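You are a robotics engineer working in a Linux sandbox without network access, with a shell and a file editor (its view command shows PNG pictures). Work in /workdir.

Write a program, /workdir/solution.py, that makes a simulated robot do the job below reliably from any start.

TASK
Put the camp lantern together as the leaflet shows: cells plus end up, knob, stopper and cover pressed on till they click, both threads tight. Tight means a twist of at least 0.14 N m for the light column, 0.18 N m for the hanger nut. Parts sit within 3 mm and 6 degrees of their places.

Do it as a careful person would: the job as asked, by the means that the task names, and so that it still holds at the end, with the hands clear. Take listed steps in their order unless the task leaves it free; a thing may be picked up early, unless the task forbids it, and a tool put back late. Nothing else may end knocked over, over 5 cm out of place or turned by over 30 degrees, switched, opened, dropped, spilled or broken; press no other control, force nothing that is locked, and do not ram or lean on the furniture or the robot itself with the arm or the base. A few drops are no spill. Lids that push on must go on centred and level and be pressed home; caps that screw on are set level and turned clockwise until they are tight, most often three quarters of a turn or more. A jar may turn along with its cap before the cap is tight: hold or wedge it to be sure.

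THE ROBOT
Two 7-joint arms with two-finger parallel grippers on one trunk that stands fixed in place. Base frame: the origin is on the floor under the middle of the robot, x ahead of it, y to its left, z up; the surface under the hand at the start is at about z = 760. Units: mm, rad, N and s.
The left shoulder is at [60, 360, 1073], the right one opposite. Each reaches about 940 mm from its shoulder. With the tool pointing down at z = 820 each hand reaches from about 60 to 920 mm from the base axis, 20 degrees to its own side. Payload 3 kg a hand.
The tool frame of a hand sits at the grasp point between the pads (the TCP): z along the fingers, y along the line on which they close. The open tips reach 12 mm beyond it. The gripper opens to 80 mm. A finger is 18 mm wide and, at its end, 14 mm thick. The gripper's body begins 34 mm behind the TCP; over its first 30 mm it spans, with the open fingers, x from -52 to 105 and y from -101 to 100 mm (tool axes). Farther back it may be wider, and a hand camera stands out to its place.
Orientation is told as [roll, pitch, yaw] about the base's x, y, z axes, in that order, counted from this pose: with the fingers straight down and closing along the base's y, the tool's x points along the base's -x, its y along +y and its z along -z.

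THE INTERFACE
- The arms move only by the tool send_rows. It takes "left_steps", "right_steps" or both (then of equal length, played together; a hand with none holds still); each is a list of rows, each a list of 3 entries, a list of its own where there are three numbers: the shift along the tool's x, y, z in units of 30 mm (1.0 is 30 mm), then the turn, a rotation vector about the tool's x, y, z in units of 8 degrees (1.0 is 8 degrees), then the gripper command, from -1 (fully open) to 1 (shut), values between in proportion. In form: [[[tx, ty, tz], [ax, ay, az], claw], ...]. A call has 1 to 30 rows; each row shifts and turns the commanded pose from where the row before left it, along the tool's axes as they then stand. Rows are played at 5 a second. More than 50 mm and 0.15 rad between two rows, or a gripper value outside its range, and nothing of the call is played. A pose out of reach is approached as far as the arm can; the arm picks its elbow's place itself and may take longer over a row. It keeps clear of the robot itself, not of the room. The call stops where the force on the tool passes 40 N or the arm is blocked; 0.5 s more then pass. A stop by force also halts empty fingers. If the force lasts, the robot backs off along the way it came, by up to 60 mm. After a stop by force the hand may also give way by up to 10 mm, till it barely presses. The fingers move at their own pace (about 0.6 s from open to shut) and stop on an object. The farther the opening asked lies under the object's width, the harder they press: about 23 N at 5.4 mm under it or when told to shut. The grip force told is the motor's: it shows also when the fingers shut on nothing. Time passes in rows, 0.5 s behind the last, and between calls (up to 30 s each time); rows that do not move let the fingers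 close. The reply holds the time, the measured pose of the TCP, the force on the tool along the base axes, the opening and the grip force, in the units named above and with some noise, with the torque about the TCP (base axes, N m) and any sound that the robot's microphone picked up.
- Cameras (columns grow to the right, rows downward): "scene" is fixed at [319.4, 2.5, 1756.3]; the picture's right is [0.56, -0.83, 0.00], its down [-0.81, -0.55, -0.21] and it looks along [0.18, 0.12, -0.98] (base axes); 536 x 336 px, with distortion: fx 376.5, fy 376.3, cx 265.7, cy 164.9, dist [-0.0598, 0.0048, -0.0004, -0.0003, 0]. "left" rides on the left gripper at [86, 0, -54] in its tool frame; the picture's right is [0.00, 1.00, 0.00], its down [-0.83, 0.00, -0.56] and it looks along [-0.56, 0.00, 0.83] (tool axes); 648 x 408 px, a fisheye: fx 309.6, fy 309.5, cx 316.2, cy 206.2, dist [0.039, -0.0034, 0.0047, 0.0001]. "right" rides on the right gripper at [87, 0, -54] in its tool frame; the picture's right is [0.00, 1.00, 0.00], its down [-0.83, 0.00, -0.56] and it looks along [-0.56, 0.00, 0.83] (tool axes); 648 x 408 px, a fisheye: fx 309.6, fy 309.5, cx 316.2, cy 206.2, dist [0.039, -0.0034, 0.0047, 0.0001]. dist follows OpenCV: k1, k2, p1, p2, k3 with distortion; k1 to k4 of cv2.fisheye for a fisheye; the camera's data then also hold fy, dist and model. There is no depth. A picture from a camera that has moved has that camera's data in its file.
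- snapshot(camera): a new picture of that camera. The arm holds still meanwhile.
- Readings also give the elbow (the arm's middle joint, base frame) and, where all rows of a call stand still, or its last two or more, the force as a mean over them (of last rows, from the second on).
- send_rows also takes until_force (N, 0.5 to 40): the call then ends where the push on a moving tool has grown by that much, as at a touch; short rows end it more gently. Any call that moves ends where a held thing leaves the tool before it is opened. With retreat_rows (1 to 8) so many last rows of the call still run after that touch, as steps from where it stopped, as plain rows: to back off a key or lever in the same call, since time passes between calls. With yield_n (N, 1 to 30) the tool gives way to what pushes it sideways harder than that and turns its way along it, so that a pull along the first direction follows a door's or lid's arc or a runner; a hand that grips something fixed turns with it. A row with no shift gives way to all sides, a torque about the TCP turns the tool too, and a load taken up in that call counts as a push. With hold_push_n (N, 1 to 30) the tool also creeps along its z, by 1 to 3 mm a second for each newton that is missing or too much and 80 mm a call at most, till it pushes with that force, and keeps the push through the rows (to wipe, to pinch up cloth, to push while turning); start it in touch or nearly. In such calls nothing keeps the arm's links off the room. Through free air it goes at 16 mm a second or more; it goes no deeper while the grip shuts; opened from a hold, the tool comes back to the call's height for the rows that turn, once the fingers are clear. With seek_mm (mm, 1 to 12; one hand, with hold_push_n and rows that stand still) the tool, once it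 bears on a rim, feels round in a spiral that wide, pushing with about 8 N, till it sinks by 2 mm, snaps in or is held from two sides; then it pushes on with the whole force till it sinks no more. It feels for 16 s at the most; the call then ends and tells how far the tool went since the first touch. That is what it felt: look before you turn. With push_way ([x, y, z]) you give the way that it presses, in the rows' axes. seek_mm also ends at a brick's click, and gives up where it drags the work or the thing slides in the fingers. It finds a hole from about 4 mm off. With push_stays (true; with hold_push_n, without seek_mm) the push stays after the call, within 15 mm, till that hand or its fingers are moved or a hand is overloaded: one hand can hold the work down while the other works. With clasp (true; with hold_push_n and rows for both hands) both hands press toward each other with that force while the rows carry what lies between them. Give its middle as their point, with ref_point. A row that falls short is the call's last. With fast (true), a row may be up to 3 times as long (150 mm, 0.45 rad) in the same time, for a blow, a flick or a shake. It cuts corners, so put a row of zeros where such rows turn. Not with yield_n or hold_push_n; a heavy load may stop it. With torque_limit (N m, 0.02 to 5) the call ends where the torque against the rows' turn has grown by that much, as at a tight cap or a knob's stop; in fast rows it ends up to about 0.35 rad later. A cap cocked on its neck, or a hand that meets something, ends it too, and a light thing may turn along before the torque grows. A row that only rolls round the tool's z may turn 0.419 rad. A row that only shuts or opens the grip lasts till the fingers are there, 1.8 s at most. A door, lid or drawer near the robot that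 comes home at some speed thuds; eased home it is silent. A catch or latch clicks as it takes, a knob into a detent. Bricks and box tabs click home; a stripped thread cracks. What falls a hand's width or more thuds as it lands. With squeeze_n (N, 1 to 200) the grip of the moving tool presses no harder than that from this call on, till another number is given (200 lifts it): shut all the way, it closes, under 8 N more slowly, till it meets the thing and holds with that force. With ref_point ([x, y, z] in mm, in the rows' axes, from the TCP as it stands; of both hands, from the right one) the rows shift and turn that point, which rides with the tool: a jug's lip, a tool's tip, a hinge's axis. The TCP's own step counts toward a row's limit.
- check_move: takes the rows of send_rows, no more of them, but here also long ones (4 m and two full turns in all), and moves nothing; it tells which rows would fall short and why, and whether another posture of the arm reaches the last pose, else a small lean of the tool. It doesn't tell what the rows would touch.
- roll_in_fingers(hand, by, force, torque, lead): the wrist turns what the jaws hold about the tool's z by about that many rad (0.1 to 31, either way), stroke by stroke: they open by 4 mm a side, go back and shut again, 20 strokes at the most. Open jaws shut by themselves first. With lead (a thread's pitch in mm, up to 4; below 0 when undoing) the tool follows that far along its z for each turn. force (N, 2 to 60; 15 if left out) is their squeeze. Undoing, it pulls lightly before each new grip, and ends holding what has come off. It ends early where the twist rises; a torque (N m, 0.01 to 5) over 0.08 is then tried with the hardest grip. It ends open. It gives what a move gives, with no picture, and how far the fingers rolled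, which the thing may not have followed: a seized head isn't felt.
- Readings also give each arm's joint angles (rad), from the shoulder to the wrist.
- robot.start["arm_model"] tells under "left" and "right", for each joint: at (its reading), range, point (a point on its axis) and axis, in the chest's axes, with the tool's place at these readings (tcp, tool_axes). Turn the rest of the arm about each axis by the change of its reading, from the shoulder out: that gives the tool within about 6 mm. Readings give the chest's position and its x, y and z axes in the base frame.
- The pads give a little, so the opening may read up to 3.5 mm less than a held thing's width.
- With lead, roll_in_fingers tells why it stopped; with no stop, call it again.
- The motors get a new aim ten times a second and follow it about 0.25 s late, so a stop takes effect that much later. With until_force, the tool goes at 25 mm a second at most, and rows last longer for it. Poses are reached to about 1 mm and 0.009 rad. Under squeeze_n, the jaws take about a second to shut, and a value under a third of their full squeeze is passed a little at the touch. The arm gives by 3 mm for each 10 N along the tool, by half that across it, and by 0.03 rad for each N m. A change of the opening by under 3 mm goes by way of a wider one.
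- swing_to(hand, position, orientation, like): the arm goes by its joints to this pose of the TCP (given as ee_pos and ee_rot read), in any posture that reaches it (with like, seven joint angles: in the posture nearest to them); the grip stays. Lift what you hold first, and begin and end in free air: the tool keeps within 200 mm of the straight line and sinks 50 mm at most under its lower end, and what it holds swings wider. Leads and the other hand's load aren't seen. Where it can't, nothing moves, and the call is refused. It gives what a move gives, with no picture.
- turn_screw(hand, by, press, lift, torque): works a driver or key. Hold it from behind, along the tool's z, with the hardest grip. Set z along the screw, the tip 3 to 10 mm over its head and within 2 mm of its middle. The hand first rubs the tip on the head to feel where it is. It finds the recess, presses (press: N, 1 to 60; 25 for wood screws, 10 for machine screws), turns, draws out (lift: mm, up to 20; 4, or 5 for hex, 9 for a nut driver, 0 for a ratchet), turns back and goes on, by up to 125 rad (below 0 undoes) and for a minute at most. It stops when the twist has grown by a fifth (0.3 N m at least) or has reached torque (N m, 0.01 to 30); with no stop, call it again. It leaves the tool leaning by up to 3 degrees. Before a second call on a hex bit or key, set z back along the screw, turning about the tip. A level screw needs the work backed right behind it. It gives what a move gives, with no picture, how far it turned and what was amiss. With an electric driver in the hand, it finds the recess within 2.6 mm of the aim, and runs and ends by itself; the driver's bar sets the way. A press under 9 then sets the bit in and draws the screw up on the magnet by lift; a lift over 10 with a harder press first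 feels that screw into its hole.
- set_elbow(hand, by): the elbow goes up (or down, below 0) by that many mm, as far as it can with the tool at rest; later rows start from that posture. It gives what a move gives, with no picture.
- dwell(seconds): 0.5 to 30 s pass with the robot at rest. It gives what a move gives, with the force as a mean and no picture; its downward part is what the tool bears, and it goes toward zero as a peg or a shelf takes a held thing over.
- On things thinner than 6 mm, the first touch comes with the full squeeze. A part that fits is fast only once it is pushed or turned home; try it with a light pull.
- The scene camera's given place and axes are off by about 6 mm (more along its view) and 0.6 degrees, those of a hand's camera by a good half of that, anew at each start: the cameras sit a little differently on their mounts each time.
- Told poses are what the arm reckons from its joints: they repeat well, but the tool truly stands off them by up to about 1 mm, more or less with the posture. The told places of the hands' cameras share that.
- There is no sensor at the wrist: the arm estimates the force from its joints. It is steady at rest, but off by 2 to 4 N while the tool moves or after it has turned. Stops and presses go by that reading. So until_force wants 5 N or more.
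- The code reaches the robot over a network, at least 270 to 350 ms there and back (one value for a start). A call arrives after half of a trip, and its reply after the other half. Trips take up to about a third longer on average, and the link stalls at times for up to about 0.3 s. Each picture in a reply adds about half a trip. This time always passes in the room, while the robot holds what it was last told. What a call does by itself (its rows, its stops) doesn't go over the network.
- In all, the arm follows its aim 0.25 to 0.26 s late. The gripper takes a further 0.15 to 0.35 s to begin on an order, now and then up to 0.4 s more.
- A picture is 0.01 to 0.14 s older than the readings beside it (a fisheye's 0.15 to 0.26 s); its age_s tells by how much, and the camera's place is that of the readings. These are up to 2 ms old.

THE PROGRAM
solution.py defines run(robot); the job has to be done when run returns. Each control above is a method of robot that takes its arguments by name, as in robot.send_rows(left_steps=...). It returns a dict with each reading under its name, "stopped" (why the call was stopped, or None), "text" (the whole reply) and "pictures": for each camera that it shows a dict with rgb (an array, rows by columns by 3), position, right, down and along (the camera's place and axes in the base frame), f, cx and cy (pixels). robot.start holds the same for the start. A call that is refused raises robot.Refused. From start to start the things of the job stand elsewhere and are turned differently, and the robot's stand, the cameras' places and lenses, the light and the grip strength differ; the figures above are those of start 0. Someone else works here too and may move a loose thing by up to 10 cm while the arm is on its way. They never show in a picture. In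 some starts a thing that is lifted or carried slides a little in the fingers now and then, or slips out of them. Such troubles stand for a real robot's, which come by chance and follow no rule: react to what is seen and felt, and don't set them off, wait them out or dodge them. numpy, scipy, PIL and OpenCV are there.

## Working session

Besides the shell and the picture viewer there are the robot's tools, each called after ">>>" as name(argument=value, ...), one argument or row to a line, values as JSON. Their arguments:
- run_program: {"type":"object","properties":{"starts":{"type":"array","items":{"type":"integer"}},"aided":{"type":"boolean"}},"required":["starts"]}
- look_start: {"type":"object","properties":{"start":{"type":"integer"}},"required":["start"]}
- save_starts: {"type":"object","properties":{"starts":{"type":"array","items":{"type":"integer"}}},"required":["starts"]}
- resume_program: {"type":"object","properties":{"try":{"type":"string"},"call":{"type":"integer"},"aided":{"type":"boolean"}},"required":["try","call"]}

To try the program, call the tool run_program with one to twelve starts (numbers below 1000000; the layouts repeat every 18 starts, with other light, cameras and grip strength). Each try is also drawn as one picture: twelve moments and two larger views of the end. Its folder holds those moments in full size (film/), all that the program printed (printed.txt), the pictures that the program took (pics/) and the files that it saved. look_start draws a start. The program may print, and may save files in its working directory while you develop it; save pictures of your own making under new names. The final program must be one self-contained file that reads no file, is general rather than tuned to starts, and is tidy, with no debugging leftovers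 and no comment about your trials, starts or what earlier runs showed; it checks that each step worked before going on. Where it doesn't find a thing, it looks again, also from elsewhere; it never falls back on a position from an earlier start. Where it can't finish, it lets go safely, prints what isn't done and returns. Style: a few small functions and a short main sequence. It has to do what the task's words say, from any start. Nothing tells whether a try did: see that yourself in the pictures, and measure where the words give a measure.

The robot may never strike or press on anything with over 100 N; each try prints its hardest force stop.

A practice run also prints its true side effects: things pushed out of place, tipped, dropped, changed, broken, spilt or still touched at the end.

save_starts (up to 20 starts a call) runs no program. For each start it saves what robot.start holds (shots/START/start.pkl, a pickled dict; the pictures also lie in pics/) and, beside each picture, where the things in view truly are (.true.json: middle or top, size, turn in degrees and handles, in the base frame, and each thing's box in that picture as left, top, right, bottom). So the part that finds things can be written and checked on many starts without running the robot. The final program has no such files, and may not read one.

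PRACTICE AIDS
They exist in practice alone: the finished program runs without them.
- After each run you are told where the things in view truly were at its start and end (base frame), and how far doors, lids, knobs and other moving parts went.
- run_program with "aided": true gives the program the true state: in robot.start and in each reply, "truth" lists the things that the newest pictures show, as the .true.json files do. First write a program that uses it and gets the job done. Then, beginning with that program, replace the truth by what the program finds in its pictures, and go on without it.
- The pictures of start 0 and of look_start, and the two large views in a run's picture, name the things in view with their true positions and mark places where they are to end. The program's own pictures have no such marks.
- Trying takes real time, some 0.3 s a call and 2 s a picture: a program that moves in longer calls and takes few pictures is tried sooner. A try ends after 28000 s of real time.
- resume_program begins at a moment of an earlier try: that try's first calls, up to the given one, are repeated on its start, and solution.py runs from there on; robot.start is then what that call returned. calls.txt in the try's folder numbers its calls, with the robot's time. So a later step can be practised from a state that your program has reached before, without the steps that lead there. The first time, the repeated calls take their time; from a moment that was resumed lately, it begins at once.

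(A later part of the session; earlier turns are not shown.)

>>> run_program(
  starts=[126,127,129,131,132,133,138,143],
  aided=false,
)

```text
start 126: the program ran to its end; ended at 1158 s after 636 calls; force stops 0; side effects: none; picture: runs/058_start126/film.png
truly, at the start (base frame, mm): lantern base middle [544.0, 52.0, 785.0], turned 82.0 degrees; purple cell middle [591.0, 382.0, 799.0], turned 165.0 degrees; purple cell middle [552.0, 357.0, 799.0], turned 157.0 degrees; purple cell middle [592.0, 271.0, 799.0], turned -90.0 degrees; purple cell middle [608.0, 153.0, 799.0], turned 41.0 degrees; frosted globe middle [329.0, -90.0, 803.0], turned -124.0 degrees; guard rod middle [592.0, -33.0, 808.0], turned -90.0 degrees; guard rod middle [592.0, -71.0, 808.0], turned -90.0 degrees; guard rod middle [592.0, -109.0, 808.0], turned -90.0 degrees; guard rod middle [592.0, -147.0, 808.0], turned -90.0 degrees; lantern roof middle [446.0, -85.0, 778.0], turned 85.0 degrees; dimmer knob middle [310.0, -158.0, 768.0], turned -175.0 degrees; port stopper middle [387.0, 134.0, 776.0], turned -153.0 degrees; battery cover middle [439.0, 353.0, 802.0], turned 149.0 degrees; light column middle [432.0, 53.0, 813.0], turned -177.0 degrees; hanger nut middle [377.0, 80.0, 783.0], turned -66.0 degrees
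truly, at the end (base frame, mm): lantern base middle [541.0, 48.0, 785.0], turned 74.0 degrees; frosted globe middle [526.0, 53.0, 891.0], turned -128.0 degrees; guard rod middle [504.0, 94.0, 885.0], turned -62.0 degrees; guard rod middle [485.0, 31.0, 885.0], turned 42.0 degrees; guard rod middle [567.0, 74.0, 885.0], turned -92.0 degrees; guard rod middle [548.0, 11.0, 885.0], turned -47.0 degrees; lantern roof middle [526.0, 53.0, 933.0], turned 162.0 degrees; dimmer knob middle [580.0, 14.0, 796.0], turned 109.0 degrees; port stopper middle [593.0, 56.0, 792.0], turned 73.0 degrees; battery cover middle [526.0, 53.0, 832.0], turned 73.0 degrees; hanger nut middle [526.0, 53.0, 962.0], turned 175.0 degrees; vernier calliper middle [569.0, 552.0, 763.0], turned -90.0 degrees; calliper slide middle [581.0, 599.0, 764.0], slid to -0.0 (shut 0.0, open 100.0); screw test block middle [630.0, -500.0, 770.0], turned -84.0 degrees
truly, parts that move: calliper slide slides from 0 (shut) to 100 (open) mm: -0 at the start, -0 to -0 on the way, -0 at the end
The lantern is put together.

start 127: the program ran to its end; ended at 1065 s after 633 calls; force stops 0; side effects: none; picture: runs/058_start127/film.png
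truly, at the start (base frame, mm): lantern base middle [691.0, 59.0, 785.0], turned 117.0 degrees; purple cell middle [692.0, 347.0, 799.0], turned -90.0 degrees; purple cell middle [692.0, 309.0, 799.0], turned -90.0 degrees; purple cell middle [692.0, 271.0, 799.0], turned -90.0 degrees; purple cell middle [760.0, 161.0, 793.0], turned -78.0 degrees; frosted globe middle [603.0, 209.0, 803.0], turned -120.0 degrees; guard rod middle [692.0, -33.0, 808.0], turned -90.0 degrees; guard rod middle [692.0, -71.0, 808.0], turned -90.0 degrees; guard rod middle [692.0, -109.0, 808.0], turned -90.0 degrees; guard rod middle [692.0, -147.0, 808.0], turned -90.0 degrees; lantern roof middle [543.0, 89.0, 778.0], turned -69.0 degrees; dimmer knob middle [538.0, -201.0, 774.0], turned -105.0 degrees; port stopper middle [458.0, -37.0, 776.0], turned 62.0 degrees; battery cover middle [578.0, 377.0, 802.0], turned 42.0 degrees; light column middle [405.0, 119.0, 807.0], turned 42.0 degrees; hanger nut middle [452.0, 65.0, 783.0], turned 12.0 degrees
truly, at the end (base frame, mm): lantern base middle [691.0, 61.0, 785.0], turned 113.0 degrees; frosted globe middle [676.0, 55.0, 891.0], turned -86.0 degrees; guard rod middle [694.0, 98.0, 885.0], turned 98.0 degrees; guard rod middle [719.0, 37.0, 885.0], turned -21.0 degrees; guard rod middle [633.0, 73.0, 885.0], turned 173.0 degrees; guard rod middle [658.0, 12.0, 885.0], turned -128.0 degrees; lantern roof middle [676.0, 55.0, 933.0], turned -69.0 degrees; port stopper middle [725.0, 100.0, 792.0], turned 113.0 degrees; battery cover middle [676.0, 55.0, 832.0], turned -158.0 degrees; hanger nut middle [676.0, 55.0, 962.0], turned -70.0 degrees
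The lantern is put together.

start 129: the program ran to its end; ended at 1325 s after 742 calls; force stops 0; side effects: none; picture: runs/058_start129/film.png
truly, at the start (base frame, mm): lantern base middle [601.0, 95.0, 785.0], turned 8.0 degrees; purple cell middle [642.0, 347.0, 799.0], turned -90.0 degrees; purple cell middle [642.0, 309.0, 799.0], turned -90.0 degrees; purple cell middle [686.0, 234.0, 799.0], turned 135.0 degrees; purple cell middle [727.0, 102.0, 778.0], turned 113.0 degrees; frosted globe middle [364.0, 54.0, 802.0], turned -156.0 degrees; guard rod middle [642.0, -33.0, 808.0], turned -90.0 degrees; guard rod middle [642.0, -71.0, 808.0], turned -90.0 degrees; guard rod middle [642.0, -109.0, 808.0], turned -90.0 degrees; guard rod middle [642.0, -147.0, 808.0], turned -90.0 degrees; lantern roof middle [508.0, -219.0, 778.0], turned -90.0 degrees; dimmer knob middle [397.0, -122.0, 774.0], turned 2.0 degrees; port stopper middle [544.0, -2.0, 776.0], turned -78.0 degrees; battery cover middle [500.0, 357.0, 802.0], turned 94.0 degrees; light column middle [463.0, -16.0, 813.0], turned -110.0 degrees; hanger nut middle [561.0, -78.0, 783.0], turned 166.0 degrees
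truly, at the end (base frame, mm): lantern base middle [597.0, 93.0, 785.0], turned -10.0 degrees; frosted globe middle [600.0, 109.0, 891.0], turned -138.0 degrees; guard rod middle [574.0, 147.0, 885.0], turned -67.0 degrees; guard rod middle [562.0, 82.0, 885.0], turned 5.0 degrees; guard rod middle [626.0, 70.0, 885.0], turned 34.0 degrees; lantern roof middle [600.0, 108.0, 933.0], turned 77.0 degrees; dimmer knob middle [568.0, 50.0, 796.0], turned -84.0 degrees; port stopper middle [611.0, 42.0, 792.0], turned -10.0 degrees; battery cover middle [600.0, 108.0, 832.0], turned 79.0 degrees; hanger nut middle [600.0, 108.0, 962.0], turned 103.0 degrees; vernier calliper middle [618.0, 552.0, 763.0], turned -90.0 degrees
truly, parts that move: calliper slide slides from 0 (shut) to 100 (open) mm: -0 at the start, -0 to -0 on the way, -0 at the end
Trouble: the nut is not where it was seen.
The lantern is put together.

start 131: the program ran to its end; ended at 1382 s after 739 calls; force stops 0; side effects: none; picture: runs/058_start131/film.png
truly, at the start (base frame, mm): lantern base middle [787.0, -38.0, 785.0], turned 159.0 degrees; purple cell middle [792.0, 247.0, 799.0], turned -90.0 degrees; purple cell middle [792.0, 209.0, 799.0], turned -90.0 degrees; purple cell middle [792.0, 171.0, 799.0], turned -90.0 degrees; purple cell middle [792.0, 133.0, 799.0], turned -90.0 degrees; frosted globe middle [509.0, -155.0, 801.0], turned 49.0 degrees; guard rod middle [792.0, -133.0, 808.0], turned -90.0 degrees; guard rod middle [792.0, -171.0, 808.0], turned -90.0 degrees; guard rod middle [792.0, -209.0, 808.0], turned -90.0 degrees; guard rod middle [792.0, -247.0, 808.0], turned -90.0 degrees; lantern roof middle [585.0, -289.0, 778.0],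 turned -15.0 degrees; dimmer knob middle [721.0, -218.0, 774.0], turned -72.0 degrees; port stopper middle [681.0, -135.0, 776.0], turned 98.0 degrees; battery cover middle [620.0, 271.0, 802.0], turned 70.0 degrees; light column middle [578.0, -60.0, 813.0], turned -56.0 degrees; hanger nut middle [707.0, -290.0, 783.0], turned -76.0 degrees
truly, at the end (base frame, mm): lantern base middle [672.0, -24.0, 785.0], turned -163.0 degrees; purple cell middle [663.0, -65.0, 805.0], turned -42.0 degrees; purple cell middle [703.0, -52.0, 805.0], turned 33.0 degrees; purple cell middle [691.0, -12.0, 805.0], turned -102.0 degrees; purple cell middle [651.0, -25.0, 805.0], turned -42.0 degrees; frosted globe middle [510.0, -155.0, 801.0], turned 49.0 degrees; guard rod middle [794.0, -132.0, 808.0], turned -90.0 degrees; guard rod middle [794.0, -170.0, 808.0], turned -90.0 degrees; guard rod middle [794.0, -208.0, 808.0], turned -90.0 degrees; guard rod middle [794.0, -246.0, 808.0], turned -90.0 degrees; lantern roof middle [587.0, -288.0, 778.0], turned -15.0 degrees; dimmer knob middle [679.0, 28.0, 796.0], turned 40.0 degrees; port stopper middle [637.0, 15.0, 792.0], turned -162.0 degrees; battery cover middle [620.0, 271.0, 802.0], turned 71.0 degrees; light column middle [616.0, -72.0, 795.0], turned 125.0 degrees; hanger nut middle [709.0, -289.0, 783.0], turned -76.0 degrees
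Trouble: the lantern is not where it was seen.
Trouble: the lantern is not where it was seen.
Trouble: the lantern is not where it was seen.
Trouble: the lantern is not where it was seen.
Not done: put in the cover, put in the column, put in the globe, put in the rod, put in the rod, put in the rod, put in the rod, put in the roof, put in the nut

start 132: the program ran to its end; ended at 1097 s after 643 calls; force stops 0; side effects: none; picture: runs/058_start132/film.png
truly, at the start (base frame, mm): lantern base middle [681.0, 101.0, 785.0], turned 73.0 degrees; purple cell middle [688.0, 395.0, 799.0], turned -88.0 degrees; purple cell middle [690.0, 357.0, 799.0], turned -88.0 degrees; purple cell middle [691.0, 319.0, 799.0], turned -88.0 degrees; purple cell middle [712.0, 239.0, 799.0], turned -73.0 degrees; frosted globe middle [414.0, 240.0, 802.0], turned 153.0 degrees; guard rod middle [702.0, 15.0, 808.0], turned -88.0 degrees; guard rod middle [703.0, -23.0, 808.0], turned -88.0 degrees; guard rod middle [705.0, -61.0, 808.0], turned -88.0 degrees; guard rod middle [706.0, -99.0, 808.0], turned -88.0 degrees; lantern roof middle [560.0, -129.0, 778.0], turned 125.0 degrees; dimmer knob middle [552.0, 92.0, 774.0], turned -88.0 degrees; port stopper middle [616.0, -20.0, 776.0], turned -137.0 degrees; battery cover middle [519.0, 431.0, 802.0], turned -138.0 degrees; light column middle [415.0, 98.0, 807.0], turned 153.0 degrees; hanger nut middle [446.0, 42.0, 783.0], turned -131.0 degrees
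truly, at the end (base frame, mm): lantern base middle [614.0, 152.0, 785.0], turned 65.0 degrees; frosted globe middle [599.0, 159.0, 891.0], turned -114.0 degrees; guard rod middle [584.0, 203.0, 885.0], turned -101.0 degrees; guard rod middle [555.0, 144.0, 885.0], turned 35.0 degrees; guard rod middle [614.0, 115.0, 885.0], turned -68.0 degrees; lantern roof middle [599.0, 158.0, 933.0], turned 153.0 degrees; dimmer knob middle [647.0, 112.0, 796.0], turned -9.0 degrees; port stopper middle [666.0, 152.0, 792.0], turned -116.0 degrees; battery cover middle [599.0, 159.0, 832.0], turned 64.0 degrees; hanger nut middle [599.0, 159.0, 962.0], turned 102.0 degrees
The lantern is put together.

start 133: the program ran to its end; ended at 1534 s after 815 calls; force stops 0; side effects: none; picture: runs/058_start133/film.png
truly, at the start (base frame, mm): lantern base middle [601.0, 124.0, 785.0], turned -172.0 degrees; purple cell middle [642.0, 397.0, 799.0], turned -90.0 degrees; purple cell middle [642.0, 359.0, 799.0], turned -90.0 degrees; purple cell middle [642.0, 321.0, 799.0], turned -90.0 degrees; purple cell middle [623.0, 223.0, 799.0], turned -150.0 degrees; frosted globe middle [489.0, 50.0, 803.0], turned -76.0 degrees; guard rod middle [642.0, 17.0, 808.0], turned -90.0 degrees; guard rod middle [642.0, -21.0, 808.0], turned -90.0 degrees; guard rod middle [642.0, -59.0, 808.0], turned -90.0 degrees; guard rod middle [642.0, -97.0, 808.0], turned -90.0 degrees; lantern roof middle [495.0, -80.0, 778.0], turned 134.0 degrees; dimmer knob middle [398.0, 85.0, 774.0], turned -141.0 degrees; port stopper middle [347.0, 184.0, 770.0], turned 160.0 degrees; battery cover middle [471.0, 467.0, 802.0], turned 114.0 degrees; light column middle [555.0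, 259.0, 813.0], turned 25.0 degrees; hanger nut middle [477.0, 176.0, 783.0], turned -121.0 degrees
truly, at the end (base frame, mm): lantern base middle [599.0, 125.0, 785.0], turned -176.0 degrees; frosted globe middle [601.0, 109.0, 891.0], turned 139.0 degrees; guard rod middle [565.0, 140.0, 885.0], turned 21.0 degrees; guard rod middle [569.0, 74.0, 885.0], turned -118.0 degrees; guard rod middle [635.0, 77.0, 885.0], turned -57.0 degrees; lantern roof middle [600.0, 109.0, 933.0], turned -178.0 degrees; dimmer knob middle [618.0, 173.0, 796.0], turned -165.0 degrees; port stopper middle [574.0, 170.0, 792.0], turned 3.0 degrees; battery cover middle [600.0, 109.0, 832.0], turned 3.0 degrees; hanger nut middle [600.0, 109.0, 962.0], turned -144.0 degrees
Trouble: the rod has left the fingers.
Trouble: there is no way to fit the rod.
Trouble: the hand met something on its way to the rod.
The lantern is put together.

start 138: the program ran to its end; ended at 1230 s after 689 calls; force stops 0; side effects: none; picture: runs/058_start138/film.png
truly, at the start (base frame, mm): lantern base middle [824.0, -59.0, 785.0], turned -5.0 degrees; purple cell middle [759.0, 223.0, 799.0], turned -30.0 degrees; purple cell middle [792.0, 159.0, 799.0], turned -90.0 degrees; purple cell middle [792.0, 121.0, 799.0], turned -90.0 degrees; purple cell middle [792.0, 83.0, 799.0], turned -90.0 degrees; frosted globe middle [538.0, -95.0, 803.0], turned -71.0 degrees; guard rod middle [792.0, -183.0, 808.0], turned -90.0 degrees; guard rod middle [792.0, -221.0, 808.0], turned -90.0 degrees; guard rod middle [792.0, -259.0, 808.0], turned -90.0 degrees; guard rod middle [792.0, -297.0, 808.0], turned -90.0 degrees; lantern roof middle [684.0, -218.0, 778.0],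 turned -143.0 degrees; dimmer knob middle [546.0, -218.0, 774.0], turned 162.0 degrees; port stopper middle [505.0, -34.0, 770.0], turned -147.0 degrees; battery cover middle [560.0, 211.0, 802.0], turned 163.0 degrees; light column middle [506.0, 36.0, 807.0], turned -38.0 degrees; hanger nut middle [698.0, -362.0, 783.0], turned -21.0 degrees
truly, at the end (base frame, mm): lantern base middle [701.0, -65.0, 785.0], turned -22.0 degrees; frosted globe middle [706.0, -50.0, 891.0], turned -172.0 degrees; guard rod middle [725.0, -93.0, 885.0], turned -37.0 degrees; guard rod middle [663.0, -68.0, 885.0], turned -158.0 degrees; guard rod middle [689.0, -7.0, 885.0], turned 99.0 degrees; guard rod middle [750.0, -32.0, 885.0], turned 23.0 degrees; lantern roof middle [707.0, -50.0, 933.0], turned -113.0 degrees; dimmer knob middle [663.0, -100.0, 796.0], turned 173.0 degrees; port stopper middle [704.0, -117.0, 792.0], turned 158.0 degrees; battery cover middle [707.0, -50.0, 832.0], turned 157.0 degrees; light column middle [707.0, -50.0, 908.0], turned -9.0 degrees; hanger nut middle [707.0, -50.0, 962.0], turned 125.0 degrees
Trouble: the cell has left the fingers.
The lantern is put together.

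start 143: the program ran to its end; ended at 1141 s after 664 calls; force stops 0; side effects: none; picture: runs/058_start143/film.png
truly, at the start (base frame, mm): lantern base middle [664.0, 61.0, 785.0], turned -67.0 degrees; purple cell middle [667.0, 330.0, 799.0], turned 90.0 degrees; purple cell middle [692.0, 259.0, 799.0], turned -90.0 degrees; purple cell middle [692.0, 221.0, 799.0], turned -90.0 degrees; purple cell middle [692.0, 183.0, 799.0], turned -90.0 degrees; frosted globe middle [451.0, -29.0, 803.0], turned 115.0 degrees; guard rod middle [692.0, -83.0, 808.0], turned -90.0 degrees; guard rod middle [692.0, -121.0, 808.0], turned -90.0 degrees; guard rod middle [692.0, -159.0, 808.0], turned -90.0 degrees; guard rod middle [692.0, -197.0, 808.0], turned -90.0 degrees; lantern roof middle [587.0, -175.0, 778.0], turned -90.0 degrees; dimmer knob middle [445.0, -138.0, 774.0], turned -170.0 degrees; port stopper middle [441.0, 44.0, 776.0], turned 132.0 degrees; battery cover middle [494.0, 352.0, 802.0], turned 142.0 degrees; light column middle [514.0, 43.0, 813.0], turned -33.0 degrees; hanger nut middle [512.0, -257.0, 783.0], turned -40.0 degrees
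truly, at the end (base frame, mm): lantern base middle [664.0, 62.0, 785.0], turned -78.0 degrees; frosted globe middle [679.0, 66.0, 891.0], turned 111.0 degrees; guard rod middle [718.0, 40.0, 885.0], turned -167.0 degrees; guard rod middle [705.0, 104.0, 885.0], turned -139.0 degrees; guard rod middle [654.0, 26.0, 885.0], turned -34.0 degrees; guard rod middle [640.0, 91.0, 885.0], turned 116.0 degrees; lantern roof middle [680.0, 65.0, 933.0], turned -79.0 degrees; dimmer knob middle [613.0, 74.0, 796.0], turned 156.0 degrees; port stopper middle [622.0, 31.0, 792.0], turned 102.0 degrees; battery cover middle [679.0, 66.0, 832.0], turned 102.0 degrees; light column middle [679.0, 66.0, 908.0], turned -176.0 degrees; hanger nut middle [679.0, 66.0, 962.0], turned 48.0 degrees
The lantern is put together.
```

```bash
cd /workdir; for d in runs/058*; do echo $d $(ls -l --time-style=+%H:%M:%S $d/printed.txt $d/film.png | awk '{print $6}') $(stat -c %w $d | cut -c12-19); done; ls runs/058_start131 runs/058_start131/film; ls runs/058_start131/pics | grep png | sort -n | tr '\n' ' '; awk 'NR>=1' runs/058_start131/calls.txt | awk '$4=="snapshot"{printf "%s:%s ",$1,$2}' | cut -c1-2500
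```

```text
runs/058_start126 00:00:00 02:37:37 01:55:42
runs/058_start127 00:00:00 02:37:23 01:54:57
runs/058_start129 00:00:00 02:43:12 01:54:57
runs/058_start131 00:00:00 02:52:51 01:55:39
runs/058_start132 00:00:00 02:37:40 01:54:57
runs/058_start133 00:00:00 02:48:39 01:54:58
runs/058_start138 00:00:00 02:40:04 01:55:38
runs/058_start143 00:00:00 02:38:14 01:55:39
runs/058_start131:
calls.txt
film
film.png
pics
printed.txt
solution.py

runs/058_start131/film:
00_0s.png
01_36s.png
02_85s.png
03_156s.png
04_241s.png
05_339s.png
06_468s.png
07_642s.png
08_901s.png
09_1053s.png
10_1232s.png
11_1382s.png
000_left.png 000_right.png 000_scene.png 005_left.png 009_left.png 012_left.png 016_left.png 022_right.png 025_right.png 029_right.png 033_right.png 037_right.png 041_right.png 045_right.png 049_right.png 055_left.png 059_left.png 063_left.png 067_left.png 071_left.png 074_left.png 078_left.png 081_left.png 085_left.png 088_left.png 093_right.png 097_right.png 100_right.png 104_right.png 109_left.png 112_left.png 121_left.png 126_right.png 129_right.png 138_right.png 142_right.png 154_right.png 157_right.png 160_right.png 169_right.png 174_right.png 183_right.png 188_left.png 193_left.png 202_left.png 206_left.png 218_left.png 221_left.png 225_left.png 233_left.png 237_left.png 249_left.png 252_left.png 256_left.png 264_left.png 268_left.png 277_left.png 280_left.png 283_left.png 292_left.png 296_left.png 305_left.png 309_left.png 312_left.png 320_left.png 324_left.png 334_left.png 343_left.png 353_left.png 362_left.png 371_left.png 381_left.png 390_left.png 393_left.png 402_left.png 409_left.png 412_left.png 415_left.png 419_left.png 423_right.png 426_right.png 429_right.png 432_right.png 437_left.png 440_left.png 448_left.png 452_left.png 458_left.png 468_left.png 477_left.png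 486_left.png 496_left.png 502_left.png 508_left.png 517_left.png 520_left.png 529_left.png 536_left.png 539_left.png 542_left.png 545_left.png 549_right.png 553_right.png 556_right.png 559_right.png 563_left.png 567_left.png 575_left.png 579_left.png 588_left.png 597_left.png 607_left.png 613_left.png 622_left.png 628_left.png 637_left.png 647_left.png 650_left.png 658_left.png 667_left.png 670_left.png 673_left.png 677_left.png 681_right.png 684_right.png 687_right.png 690_right.png 695_left.png 698_left.png 706_left.png 710_left.png 717_left.png 726_left.png 735_left.png 742_left.png 751_left.png 757_left.png 766_left.png 775_left.png 778_left.png 786_left.png 4:7.8 7:12.5 10:17.2 13:21.9 17:30.9 20:35.5 23:40.2 26:44.9 29:61.6 32:67.0 35:72.7 38:78.2 42:90.7 45:96.2 48:101.7 51:107.1 54:144.6 57:150.1 60:157.4 63:162.1 66:166.8 69:171.4 73:180.8 76:185.7 79:190.2 82:194.9 86:236.0 89:240.9 96:256.0 100:268.6 103:273.6 111:288.3 115:292.8 126:308.8 129:313.2 132:318.1 140:334.8 144:339.6 153:351.3 157:363.6 162:376.3 170:390.1 174:394.3 185:411.2 188:416.6 191:421.5 199:436.1 203:441.7 214:459.1 217:464.1 220:469.0 228:482.4 232:488.0 240:500.7 243:506.3 246:511.2 254:524.5 258:530.1 267:544.9 270:550.3 273:555.2 281:569.4 285:575.6 294:588.3 303:601.1 312:613.9 321:626.6 330:639.5 339:652.3 348:665.0 351:672.8 359:684.2 366:699.6 369:704.3 372:709.0 375:713.6 379:722.6 382:727.3 385:732.0 388:736.7 392:776.0 395:780.9 403:794.5 407:801.7 413:809.5 422:822.3 431:835.1 440:848.0 449:860.9 455:868.7 461:876.5 470:889.2 473:896.5 481:907.8 488:923.1 491:927.8 494:932.5 497:937.1 501:946.1 504:950.8 507:955.5 510:960.1 514:999.5 517:1004.4 525:1018.4 529:1025.4 538:1038.0 547:1050.7 556:1063.6 562:1071.4 571:1084.1 577:1091.9 586:1104.5 595:1117.1 598:1124.5 606:1135.4 615:1155.8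 618:1160.5 621:1165.2 624:1169.9 628:1178.8 631:1183.5 634:1188.2 637:1192.9 641:1232.3 644:1237.2 652:1250.7 656:1257.8 663:1267.1 672:1279.9 681:1292.7 687:1300.5 696:1313.3 702:1321.0 711:1333.9 720:1346.4 723:1353.8 731:1365.6 
```

View /workdir/runs/058_start131/film.png

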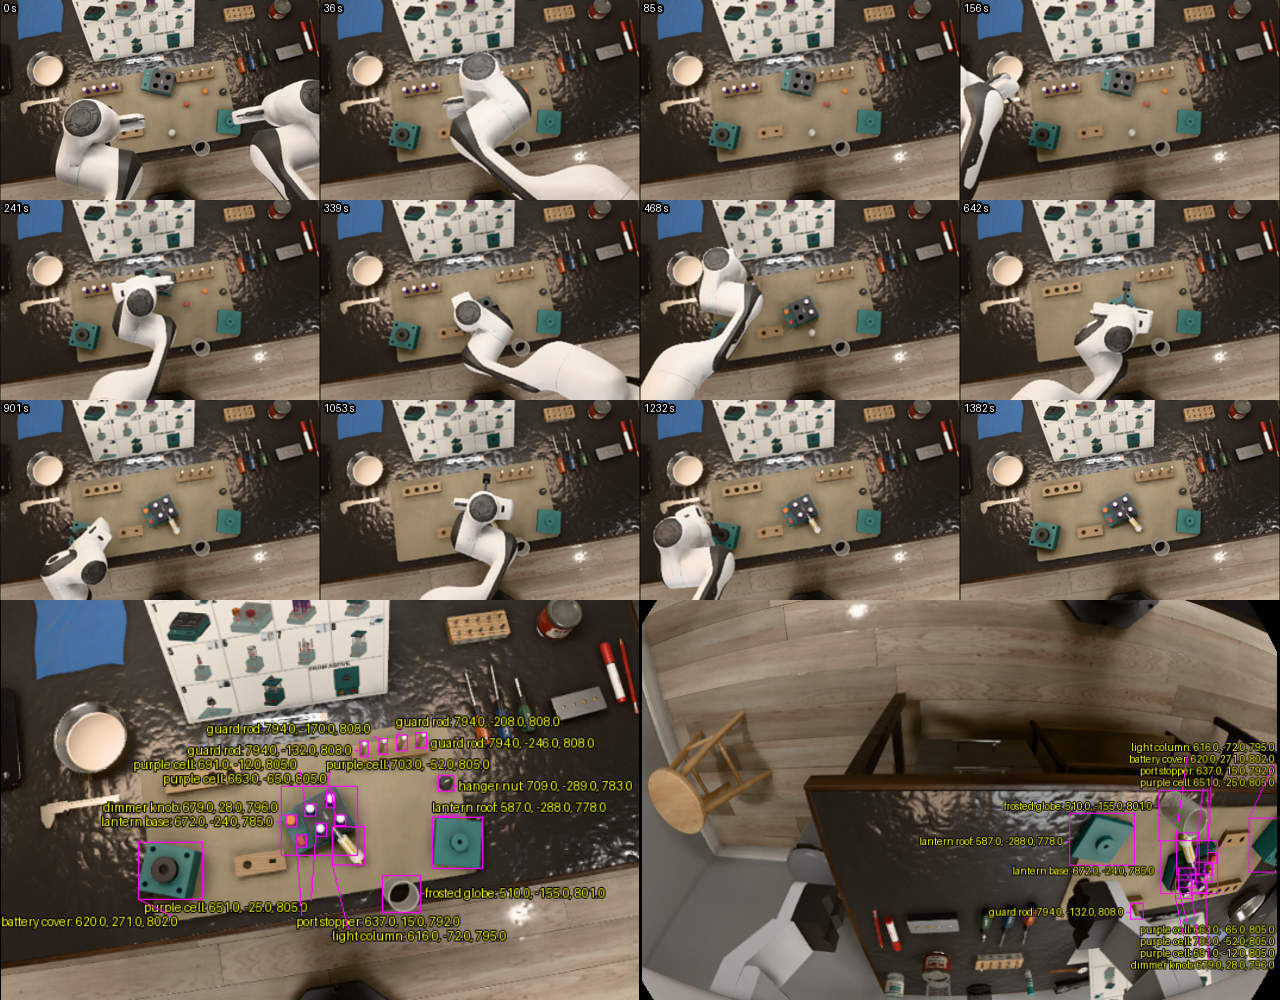

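```bash
cd /workdir; for d in runs/047* runs/050* runs/053* runs/046* runs/055_start78 runs/056_start105; do echo $d $(stat -c %w $d | cut -c12-19) $(ls -l --time-style=+%H:%M:%S $d/printed.txt | awk '{print $6}') $(tail -1 $d/calls.txt); done; python3 - <<'E'
import cv2,numpy as np
r='runs/058_start131/pics/'
n=['305_left','320_left','324_left','334_left','343_left','353_left','362_left','390_left','393_left']
ims=[cv2.resize(cv2.imread(r+x+'.png'),(540,340)) for x in n]
cv2.imwrite('v/h.png',np.vstack([np.hstack(ims[k:k+3]) for k in (0,3,6)]))
E
```

```text
runs/047_start41 16:37:17 17:11:17 484 1207.2 s send_rows
runs/047_start42 16:37:17 17:06:34 637 1220.2 s send_rows
runs/047_start48 16:37:19 16:52:17 310 668.2 s send_rows
runs/047_start56 16:37:20 17:14:06 665 1524.2 s send_rows
runs/050_start41 18:30:38 18:37:50 95 214.8 s snapshot
runs/050_start48 18:30:38 18:36:27 65 169.3 s snapshot
runs/053_start54 20:08:50 20:14:59 188 361.1 s snapshot
runs/046_start38 16:33:52 16:34:27 63 163.9 s snapshot
runs/055_start78 21:19:59 22:00:39 737 1646.9 s send_rows
runs/056_start105 22:24:24 23:01:58 757 1406.0 s send_rows
```

View /workdir/v/h.png

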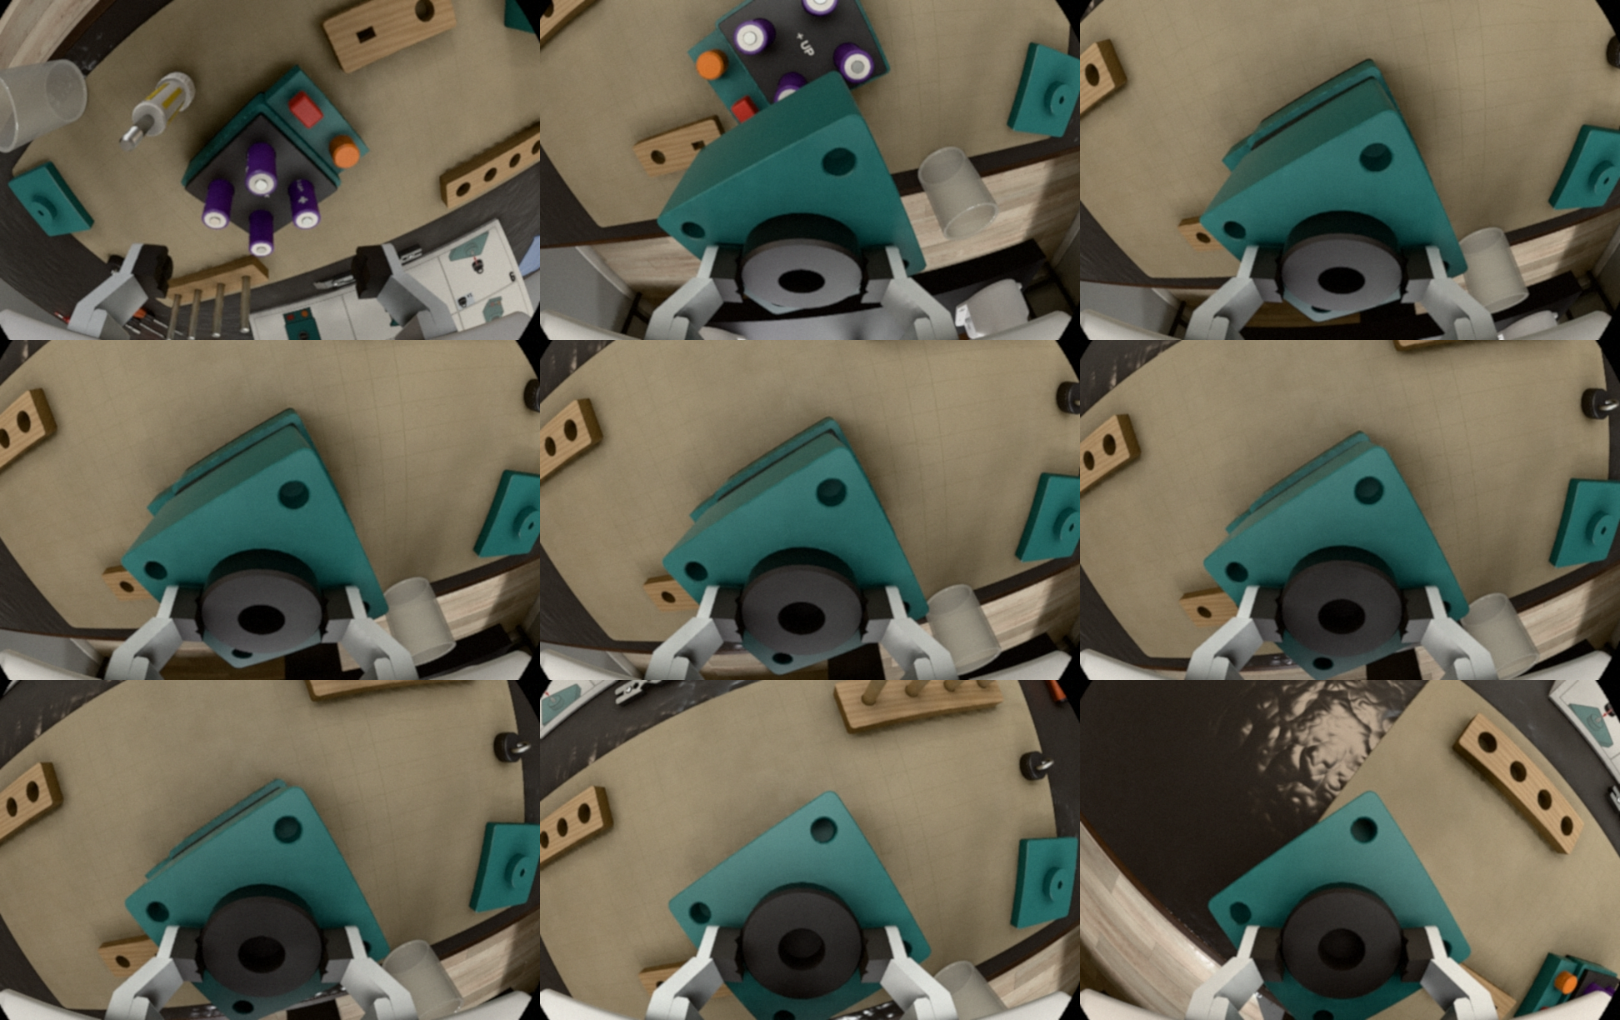

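```bash
cd /workdir; cmp solution.py lantern.py && echo same; wc -l solution.py; free -g
```

```text
same
1891 solution.py
               total        used        free      shared  buff/cache   available
Mem:               3           0           3           0           0           3
Swap:              0           0           0
```

>>> run_program(
  starts=[128,130,134,135,136,137],
  aided=false,
)

```text
start 128: the program ran to its end; ended at 1200 s after 671 calls; force stops 0; side effects: none; picture: runs/059_start128/film.png
truly, at the start (base frame, mm): lantern base middle [775.0, -32.0, 785.0], turned 88.0 degrees; purple cell middle [772.0, 234.0, 799.0], turned 72.0 degrees; purple cell middle [792.0, 159.0, 799.0], turned -90.0 degrees; purple cell middle [792.0, 121.0, 799.0], turned -90.0 degrees; purple cell middle [734.0, -133.0, 799.0], turned -5.0 degrees; frosted globe middle [551.0, -45.0, 803.0], turned -4.0 degrees; guard rod middle [792.0, -183.0, 808.0], turned -90.0 degrees; guard rod middle [792.0, -221.0, 808.0], turned -90.0 degrees; guard rod middle [792.0, -259.0, 808.0], turned -90.0 degrees; guard rod middle [792.0, -297.0, 808.0], turned -90.0 degrees; lantern roof middle [675.0, -307.0, 778.0], turned 99.0 degrees; dimmer knob middle [723.0, -216.0, 774.0], turned -46.0 degrees; port stopper middle [543.0, -119.0, 776.0], turned -107.0 degrees; battery cover middle [672.0, 229.0, 802.0], turned 92.0 degrees; light column middle [686.0, 101.0, 813.0], turned 22.0 degrees; hanger nut middle [553.0, -245.0, 783.0], turned 178.0 degrees
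truly, at the end (base frame, mm): lantern base middle [724.0, -51.0, 785.0], turned 57.0 degrees; frosted globe middle [709.0, -43.0, 891.0], turned -25.0 degrees; guard rod middle [756.0, -33.0, 885.0], turned -64.0 degrees; guard rod middle [719.0, -88.0, 885.0], turned -67.0 degrees; guard rod middle [664.0, -52.0, 885.0], turned 179.0 degrees; guard rod middle [701.0, 3.0, 885.0], turned 99.0 degrees; lantern roof middle [710.0, -43.0, 933.0], turned -125.0 degrees; dimmer knob middle [751.0, -95.0, 796.0], turned -92.0 degrees; port stopper middle [775.0, -58.0, 792.0], turned -123.0 degrees; battery cover middle [710.0, -43.0, 832.0], turned -123.0 degrees; light column middle [710.0, -43.0, 908.0], turned -64.0 degrees; hanger nut middle [710.0, -43.0, 962.0], turned 37.0 degrees
The lantern is put together.

start 130: the program ran to its end; ended at 1177 s after 669 calls; force stops 0; side effects: none; picture: runs/059_start130/film.png
truly, at the start (base frame, mm): lantern base middle [695.0, 100.0, 785.0], turned 85.0 degrees; purple cell middle [701.0, 387.0, 799.0], turned -92.0 degrees; purple cell middle [700.0, 349.0, 799.0], turned -92.0 degrees; purple cell middle [699.0, 311.0, 799.0], turned -92.0 degrees; purple cell middle [697.0, 273.0, 799.0], turned -92.0 degrees; frosted globe middle [446.0, 276.0, 803.0], turned -163.0 degrees; guard rod middle [689.0, 8.0, 808.0], turned -92.0 degrees; guard rod middle [687.0, -30.0, 808.0], turned -92.0 degrees; guard rod middle [686.0, -68.0, 808.0], turned -92.0 degrees; guard rod middle [685.0, -106.0, 808.0], turned -92.0 degrees; lantern roof middle [611.0, -99.0, 778.0], turned 174.0 degrees; dimmer knob middle [461.0, 191.0, 774.0], turned -149.0 degrees; port stopper middle [435.0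, -45.0, 776.0], turned -52.0 degrees; battery cover middle [506.0, 415.0, 802.0], turned -140.0 degrees; light column middle [536.0, 173.0, 813.0], turned -60.0 degrees; hanger nut middle [527.0, -156.0, 783.0], turned -76.0 degrees
truly, at the end (base frame, mm): lantern base middle [694.0, 100.0, 785.0], turned 84.0 degrees; frosted globe middle [678.0, 102.0, 891.0], turned -154.0 degrees; guard rod middle [649.0, 138.0, 885.0], turned -99.0 degrees; guard rod middle [642.0, 72.0, 885.0], turned 71.0 degrees; guard rod middle [715.0, 131.0, 885.0], turned -156.0 degrees; guard rod middle [708.0, 65.0, 885.0], turned -51.0 degrees; lantern roof middle [679.0, 102.0, 933.0], turned 171.0 degrees; dimmer knob middle [739.0, 74.0, 796.0], turned 67.0 degrees; battery cover middle [678.0, 102.0, 832.0], turned 84.0 degrees; hanger nut middle [678.0, 102.0, 962.0], turned 150.0 degrees
The lantern is put together.

start 134: the program ran to its end; ended at 1036 s after 615 calls; force stops 0; side effects: none; picture: runs/059_start134/film.png
truly, at the start (base frame, mm): lantern base middle [574.0, 15.0, 785.0], turned 6.0 degrees; purple cell middle [546.0, 313.0, 799.0], turned -88.0 degrees; purple cell middle [592.0, 259.0, 799.0], turned -90.0 degrees; purple cell middle [592.0, 221.0, 799.0], turned -90.0 degrees; purple cell middle [597.0, 151.0, 799.0], turned 83.0 degrees; frosted globe middle [522.0, 152.0, 803.0], turned -38.0 degrees; guard rod middle [592.0, -83.0, 808.0], turned -90.0 degrees; guard rod middle [592.0, -121.0, 808.0], turned -90.0 degrees; guard rod middle [592.0, -159.0, 808.0], turned -90.0 degrees; guard rod middle [592.0, -197.0, 808.0], turned -90.0 degrees; lantern roof middle [476.0, -124.0, 778.0], turned -104.0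 degrees; dimmer knob middle [335.0, -81.0, 774.0], turned 172.0 degrees; port stopper middle [448.0, -28.0, 776.0], turned 110.0 degrees; battery cover middle [430.0, 288.0, 802.0], turned 127.0 degrees; light column middle [476.0, 61.0, 813.0], turned 171.0 degrees; hanger nut middle [409.0, -257.0, 783.0], turned 47.0 degrees
truly, at the end (base frame, mm): lantern base middle [574.0, 16.0, 785.0], turned 6.0 degrees; frosted globe middle [572.0, 32.0, 891.0], turned -105.0 degrees; guard rod middle [602.0, 67.0, 885.0], turned -115.0 degrees; guard rod middle [536.0, 62.0, 885.0], turned -9.0 degrees; guard rod middle [608.0, 2.0, 885.0], turned 50.0 degrees; guard rod middle [542.0, -4.0, 885.0], turned -101.0 degrees; lantern roof middle [572.0, 32.0, 933.0], turned -86.0 degrees; dimmer knob middle [556.0, -33.0, 796.0], turned 91.0 degrees; port stopper middle [600.0, -29.0, 792.0], turned -174.0 degrees; battery cover middle [572.0, 32.0, 832.0], turned 95.0 degrees; light column middle [572.0, 32.0, 908.0], turned -169.0 degrees; hanger nut middle [572.0, 32.0, 962.0], turned -71.0 degrees; calliper slide middle [581.0, 549.0, 764.0], slid to -0.0 (shut 0.0, open 100.0); vernier calliper middle [569.0, 502.0, 763.0], turned -90.0 degrees; screw test block middle [630.0, -550.0, 770.0], turned -84.0 degrees
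truly, parts that move: calliper slide slides from 0 (shut) to 100 (open) mm: -0 at the start, -0 to -0 on the way, -0 at the end
The lantern is put together.

start 135: the program ran to its end; ended at 1202 s after 668 calls; force stops 0; side effects: none; picture: runs/059_start135/film.png
truly, at the start (base frame, mm): lantern base middle [697.0, -29.0, 785.0], turned -37.0 degrees; purple cell middle [692.0, 247.0, 799.0], turned -90.0 degrees; purple cell middle [692.0, 209.0, 799.0], turned -90.0 degrees; purple cell middle [692.0, 171.0, 799.0], turned -90.0 degrees; purple cell middle [692.0, 133.0, 799.0], turned -90.0 degrees; frosted globe middle [591.0, 166.0, 803.0], turned -99.0 degrees; guard rod middle [692.0, -133.0, 808.0], turned -90.0 degrees; guard rod middle [692.0, -171.0, 808.0], turned -90.0 degrees; guard rod middle [692.0, -209.0, 808.0], turned -90.0 degrees; guard rod middle [692.0, -247.0, 808.0], turned -90.0 degrees; lantern roof middle [462.0, -237.0, 778.0], turned -116.0 degrees; dimmer knob middle [571.0, -124.0, 774.0], turned 160.0 degrees; port stopper middle [432.0, -134.0, 776.0], turned -141.0 degrees; battery cover middle [482.0, 260.0, 802.0], turned 152.0 degrees; light column middle [492.0, -94.0, 813.0], turned 132.0 degrees; hanger nut middle [571.0, -304.0, 783.0], turned 75.0 degrees
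truly, at the end (base frame, mm): lantern base middle [697.0, -29.0, 785.0], turned -40.0 degrees; frosted globe middle [706.0, -16.0, 891.0], turned -64.0 degrees; guard rod middle [753.0, -12.0, 885.0], turned -9.0 degrees; guard rod middle [660.0, -20.0, 885.0], turned 156.0 degrees; guard rod middle [711.0, -63.0, 885.0], turned 9.0 degrees; guard rod middle [703.0, 30.0, 885.0], turned 140.0 degrees; lantern roof middle [707.0, -16.0, 933.0], turned 47.0 degrees; dimmer knob middle [650.0, -51.0, 796.0], turned -180.0 degrees; port stopper middle [684.0, -79.0, 792.0], turned 141.0 degrees; battery cover middle [707.0, -16.0, 832.0], turned 50.0 degrees; light column middle [707.0, -16.0, 908.0], turned 16.0 degrees; hanger nut middle [707.0, -16.0, 962.0], turned -97.0 degrees
The lantern is put together.

start 136: the program ran to its end; ended at 1380 s after 764 calls; force stops 0; side effects: none; picture: runs/059_start136/film.png
truly, at the start (base frame, mm): lantern base middle [691.0, -4.0, 785.0], turned -91.0 degrees; purple cell middle [746.0, 282.0, 799.0], turned -179.0 degrees; purple cell middle [751.0, 204.0, 799.0], turned -91.0 degrees; purple cell middle [750.0, 166.0, 799.0], turned -91.0 degrees; purple cell middle [693.0, 74.0, 799.0], turned -111.0 degrees; frosted globe middle [457.0, -131.0, 801.0], turned 162.0 degrees; guard rod middle [745.0, -138.0, 808.0], turned -91.0 degrees; guard rod middle [745.0, -176.0, 808.0], turned -91.0 degrees; guard rod middle [744.0, -214.0, 808.0], turned -91.0 degrees; guard rod middle [743.0, -252.0, 808.0], turned -91.0 degrees; lantern roof middle [646.0, -285.0, 778.0], turned 140.0 degrees; dimmer knob middle [529.0, 8.0, 774.0], turned 87.0 degrees; port stopper middle [537.0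, -72.0, 776.0], turned -179.0 degrees; battery cover middle [587.0, 247.0, 802.0], turned -41.0 degrees; light column middle [633.0, -163.0, 813.0], turned -37.0 degrees; hanger nut middle [550.0, -176.0, 783.0], turned 28.0 degrees
truly, at the end (base frame, mm): lantern base middle [691.0, 5.0, 785.0], turned -106.0 degrees; frosted globe middle [706.0, 1.0, 891.0], turned 161.0 degrees; guard rod middle [684.0, 42.0, 885.0], turned 85.0 degrees; guard rod middle [665.0, -22.0, 885.0], turned 127.0 degrees; guard rod middle [729.0, -40.0, 885.0], turned -64.0 degrees; lantern roof middle [707.0, 1.0, 933.0], turned -109.0 degrees; dimmer knob middle [652.0, 39.0, 796.0], turned 71.0 degrees; port stopper middle [640.0, -3.0, 792.0], turned -105.0 degrees; battery cover middle [706.0, 1.0, 832.0], turned -106.0 degrees; hanger nut middle [706.0, 1.0, 962.0], turned 45.0 degrees
Trouble: the cover is not where it was seen.
Trouble: the rod has left the fingers.
The lantern is put together.

start 137: the program ran to its end; ended at 1149 s after 645 calls; force stops 0; side effects: none; picture: runs/059_start137/film.png
truly, at the start (base frame, mm): lantern base middle [737.0, 60.0, 785.0], turned -66.0 degrees; purple cell middle [742.0, 297.0, 799.0], turned -90.0 degrees; purple cell middle [742.0, 259.0, 799.0], turned -90.0 degrees; purple cell middle [742.0, 221.0, 799.0], turned -90.0 degrees; purple cell middle [742.0, 183.0, 799.0], turned -90.0 degrees; frosted globe middle [519.0, -55.0, 803.0], turned 150.0 degrees; guard rod middle [742.0, -83.0, 808.0], turned -90.0 degrees; guard rod middle [742.0, -121.0, 808.0], turned -90.0 degrees; guard rod middle [742.0, -159.0, 808.0], turned -90.0 degrees; guard rod middle [742.0, -197.0, 808.0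], turned -90.0 degrees; lantern roof middle [665.0, -233.0, 778.0], turned 173.0 degrees; dimmer knob middle [614.0, -30.0, 774.0], turned -101.0 degrees; port stopper middle [540.0, 70.0, 776.0], turned -134.0 degrees; battery cover middle [539.0, 332.0, 802.0], turned -125.0 degrees; light column middle [635.0, 335.0, 813.0], turned 107.0 degrees; hanger nut middle [548.0, -213.0, 783.0], turned -113.0 degrees
truly, at the end (base frame, mm): lantern base middle [698.0, 75.0, 785.0], turned -63.0 degrees; frosted globe middle [711.0, 82.0, 891.0], turned 99.0 degrees; guard rod middle [756.0, 67.0, 885.0], turned -62.0 degrees; guard rod middle [726.0, 126.0, 885.0], turned -153.0 degrees; guard rod middle [697.0, 38.0, 885.0], turned -93.0 degrees; guard rod middle [667.0, 97.0, 885.0], turned 176.0 degrees; lantern roof middle [712.0, 82.0, 933.0], turned 25.0 degrees; dimmer knob middle [646.0, 73.0, 796.0], turned -88.0 degrees; port stopper middle [666.0, 34.0, 792.0], turned 117.0 degrees; battery cover middle [712.0, 82.0, 832.0], turned -153.0 degrees; hanger nut middle [712.0, 82.0, 962.0], turned -10.0 degrees
truly, parts that move: calliper slide slides from 0 (shut) to 100 (open) mm: -0 at the start, -0 to -0 on the way, -0 at the end
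The lantern is put together.
```

```bash
cd /workdir; for s in 128 130 134 135 136 137; do echo "== $s"; cat runs/059_start$s/printed.txt; ls runs/059_start$s; ls runs/059_start$s/film | tr '\n' ' '; echo; done; tail -5 runs/059_start136/calls.txt | cut -c1-400
```

```text
== 128
The lantern is put together.
calls.txt
film
film.png
pics
printed.txt
solution.py
00_0s.png 01_40s.png 02_98s.png 03_151s.png 04_214s.png 05_301s.png 06_415s.png 07_570s.png 08_783s.png 09_921s.png 10_1077s.png 11_1200s.png 
== 130
The lantern is put together.
calls.txt
film
film.png
pics
printed.txt
solution.py
00_0s.png 01_36s.png 02_94s.png 03_149s.png 04_210s.png 05_290s.png 06_405s.png 07_559s.png 08_768s.png 09_898s.png 10_1053s.png 11_1177s.png 
== 134
The lantern is put together.
calls.txt
film
film.png
pics
printed.txt
solution.py
00_0s.png 01_42s.png 02_80s.png 03_151s.png 04_190s.png 05_265s.png 06_330s.png 07_458s.png 08_567s.png 09_780s.png 10_911s.png 11_1036s.png 
== 135
The lantern is put together.
calls.txt
film
film.png
pics
printed.txt
solution.py
00_0s.png 01_42s.png 02_94s.png 03_144s.png 04_205s.png 05_299s.png 06_413s.png 07_572s.png 08_786s.png 09_920s.png 10_1076s.png 11_1202s.png 
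== 136
Trouble: the cover is not where it was seen.
Trouble: the rod has left the fingers.
The lantern is put together.
calls.txt
film
film.png
pics
printed.txt
solution.py
00_0s.png 01_42s.png 02_96s.png 03_173s.png 04_240s.png 05_333s.png 06_458s.png 07_643s.png 08_884s.png 09_1033s.png 10_1212s.png 11_1380s.png 
== 137
The lantern is put together.
calls.txt
film
film.png
pics
printed.txt
solution.py
00_0s.png 01_39s.png 02_91s.png 03_156s.png 04_220s.png 05_304s.png 06_379s.png 07_520s.png 08_715s.png 09_882s.png 10_1035s.png 11_1149s.png 
760 1366.9 s snapshot
761 1370.9 s send_rows
762 1372.7 s send_rows
763 1373.7 s send_rows
764 1380.1 s send_rows
```

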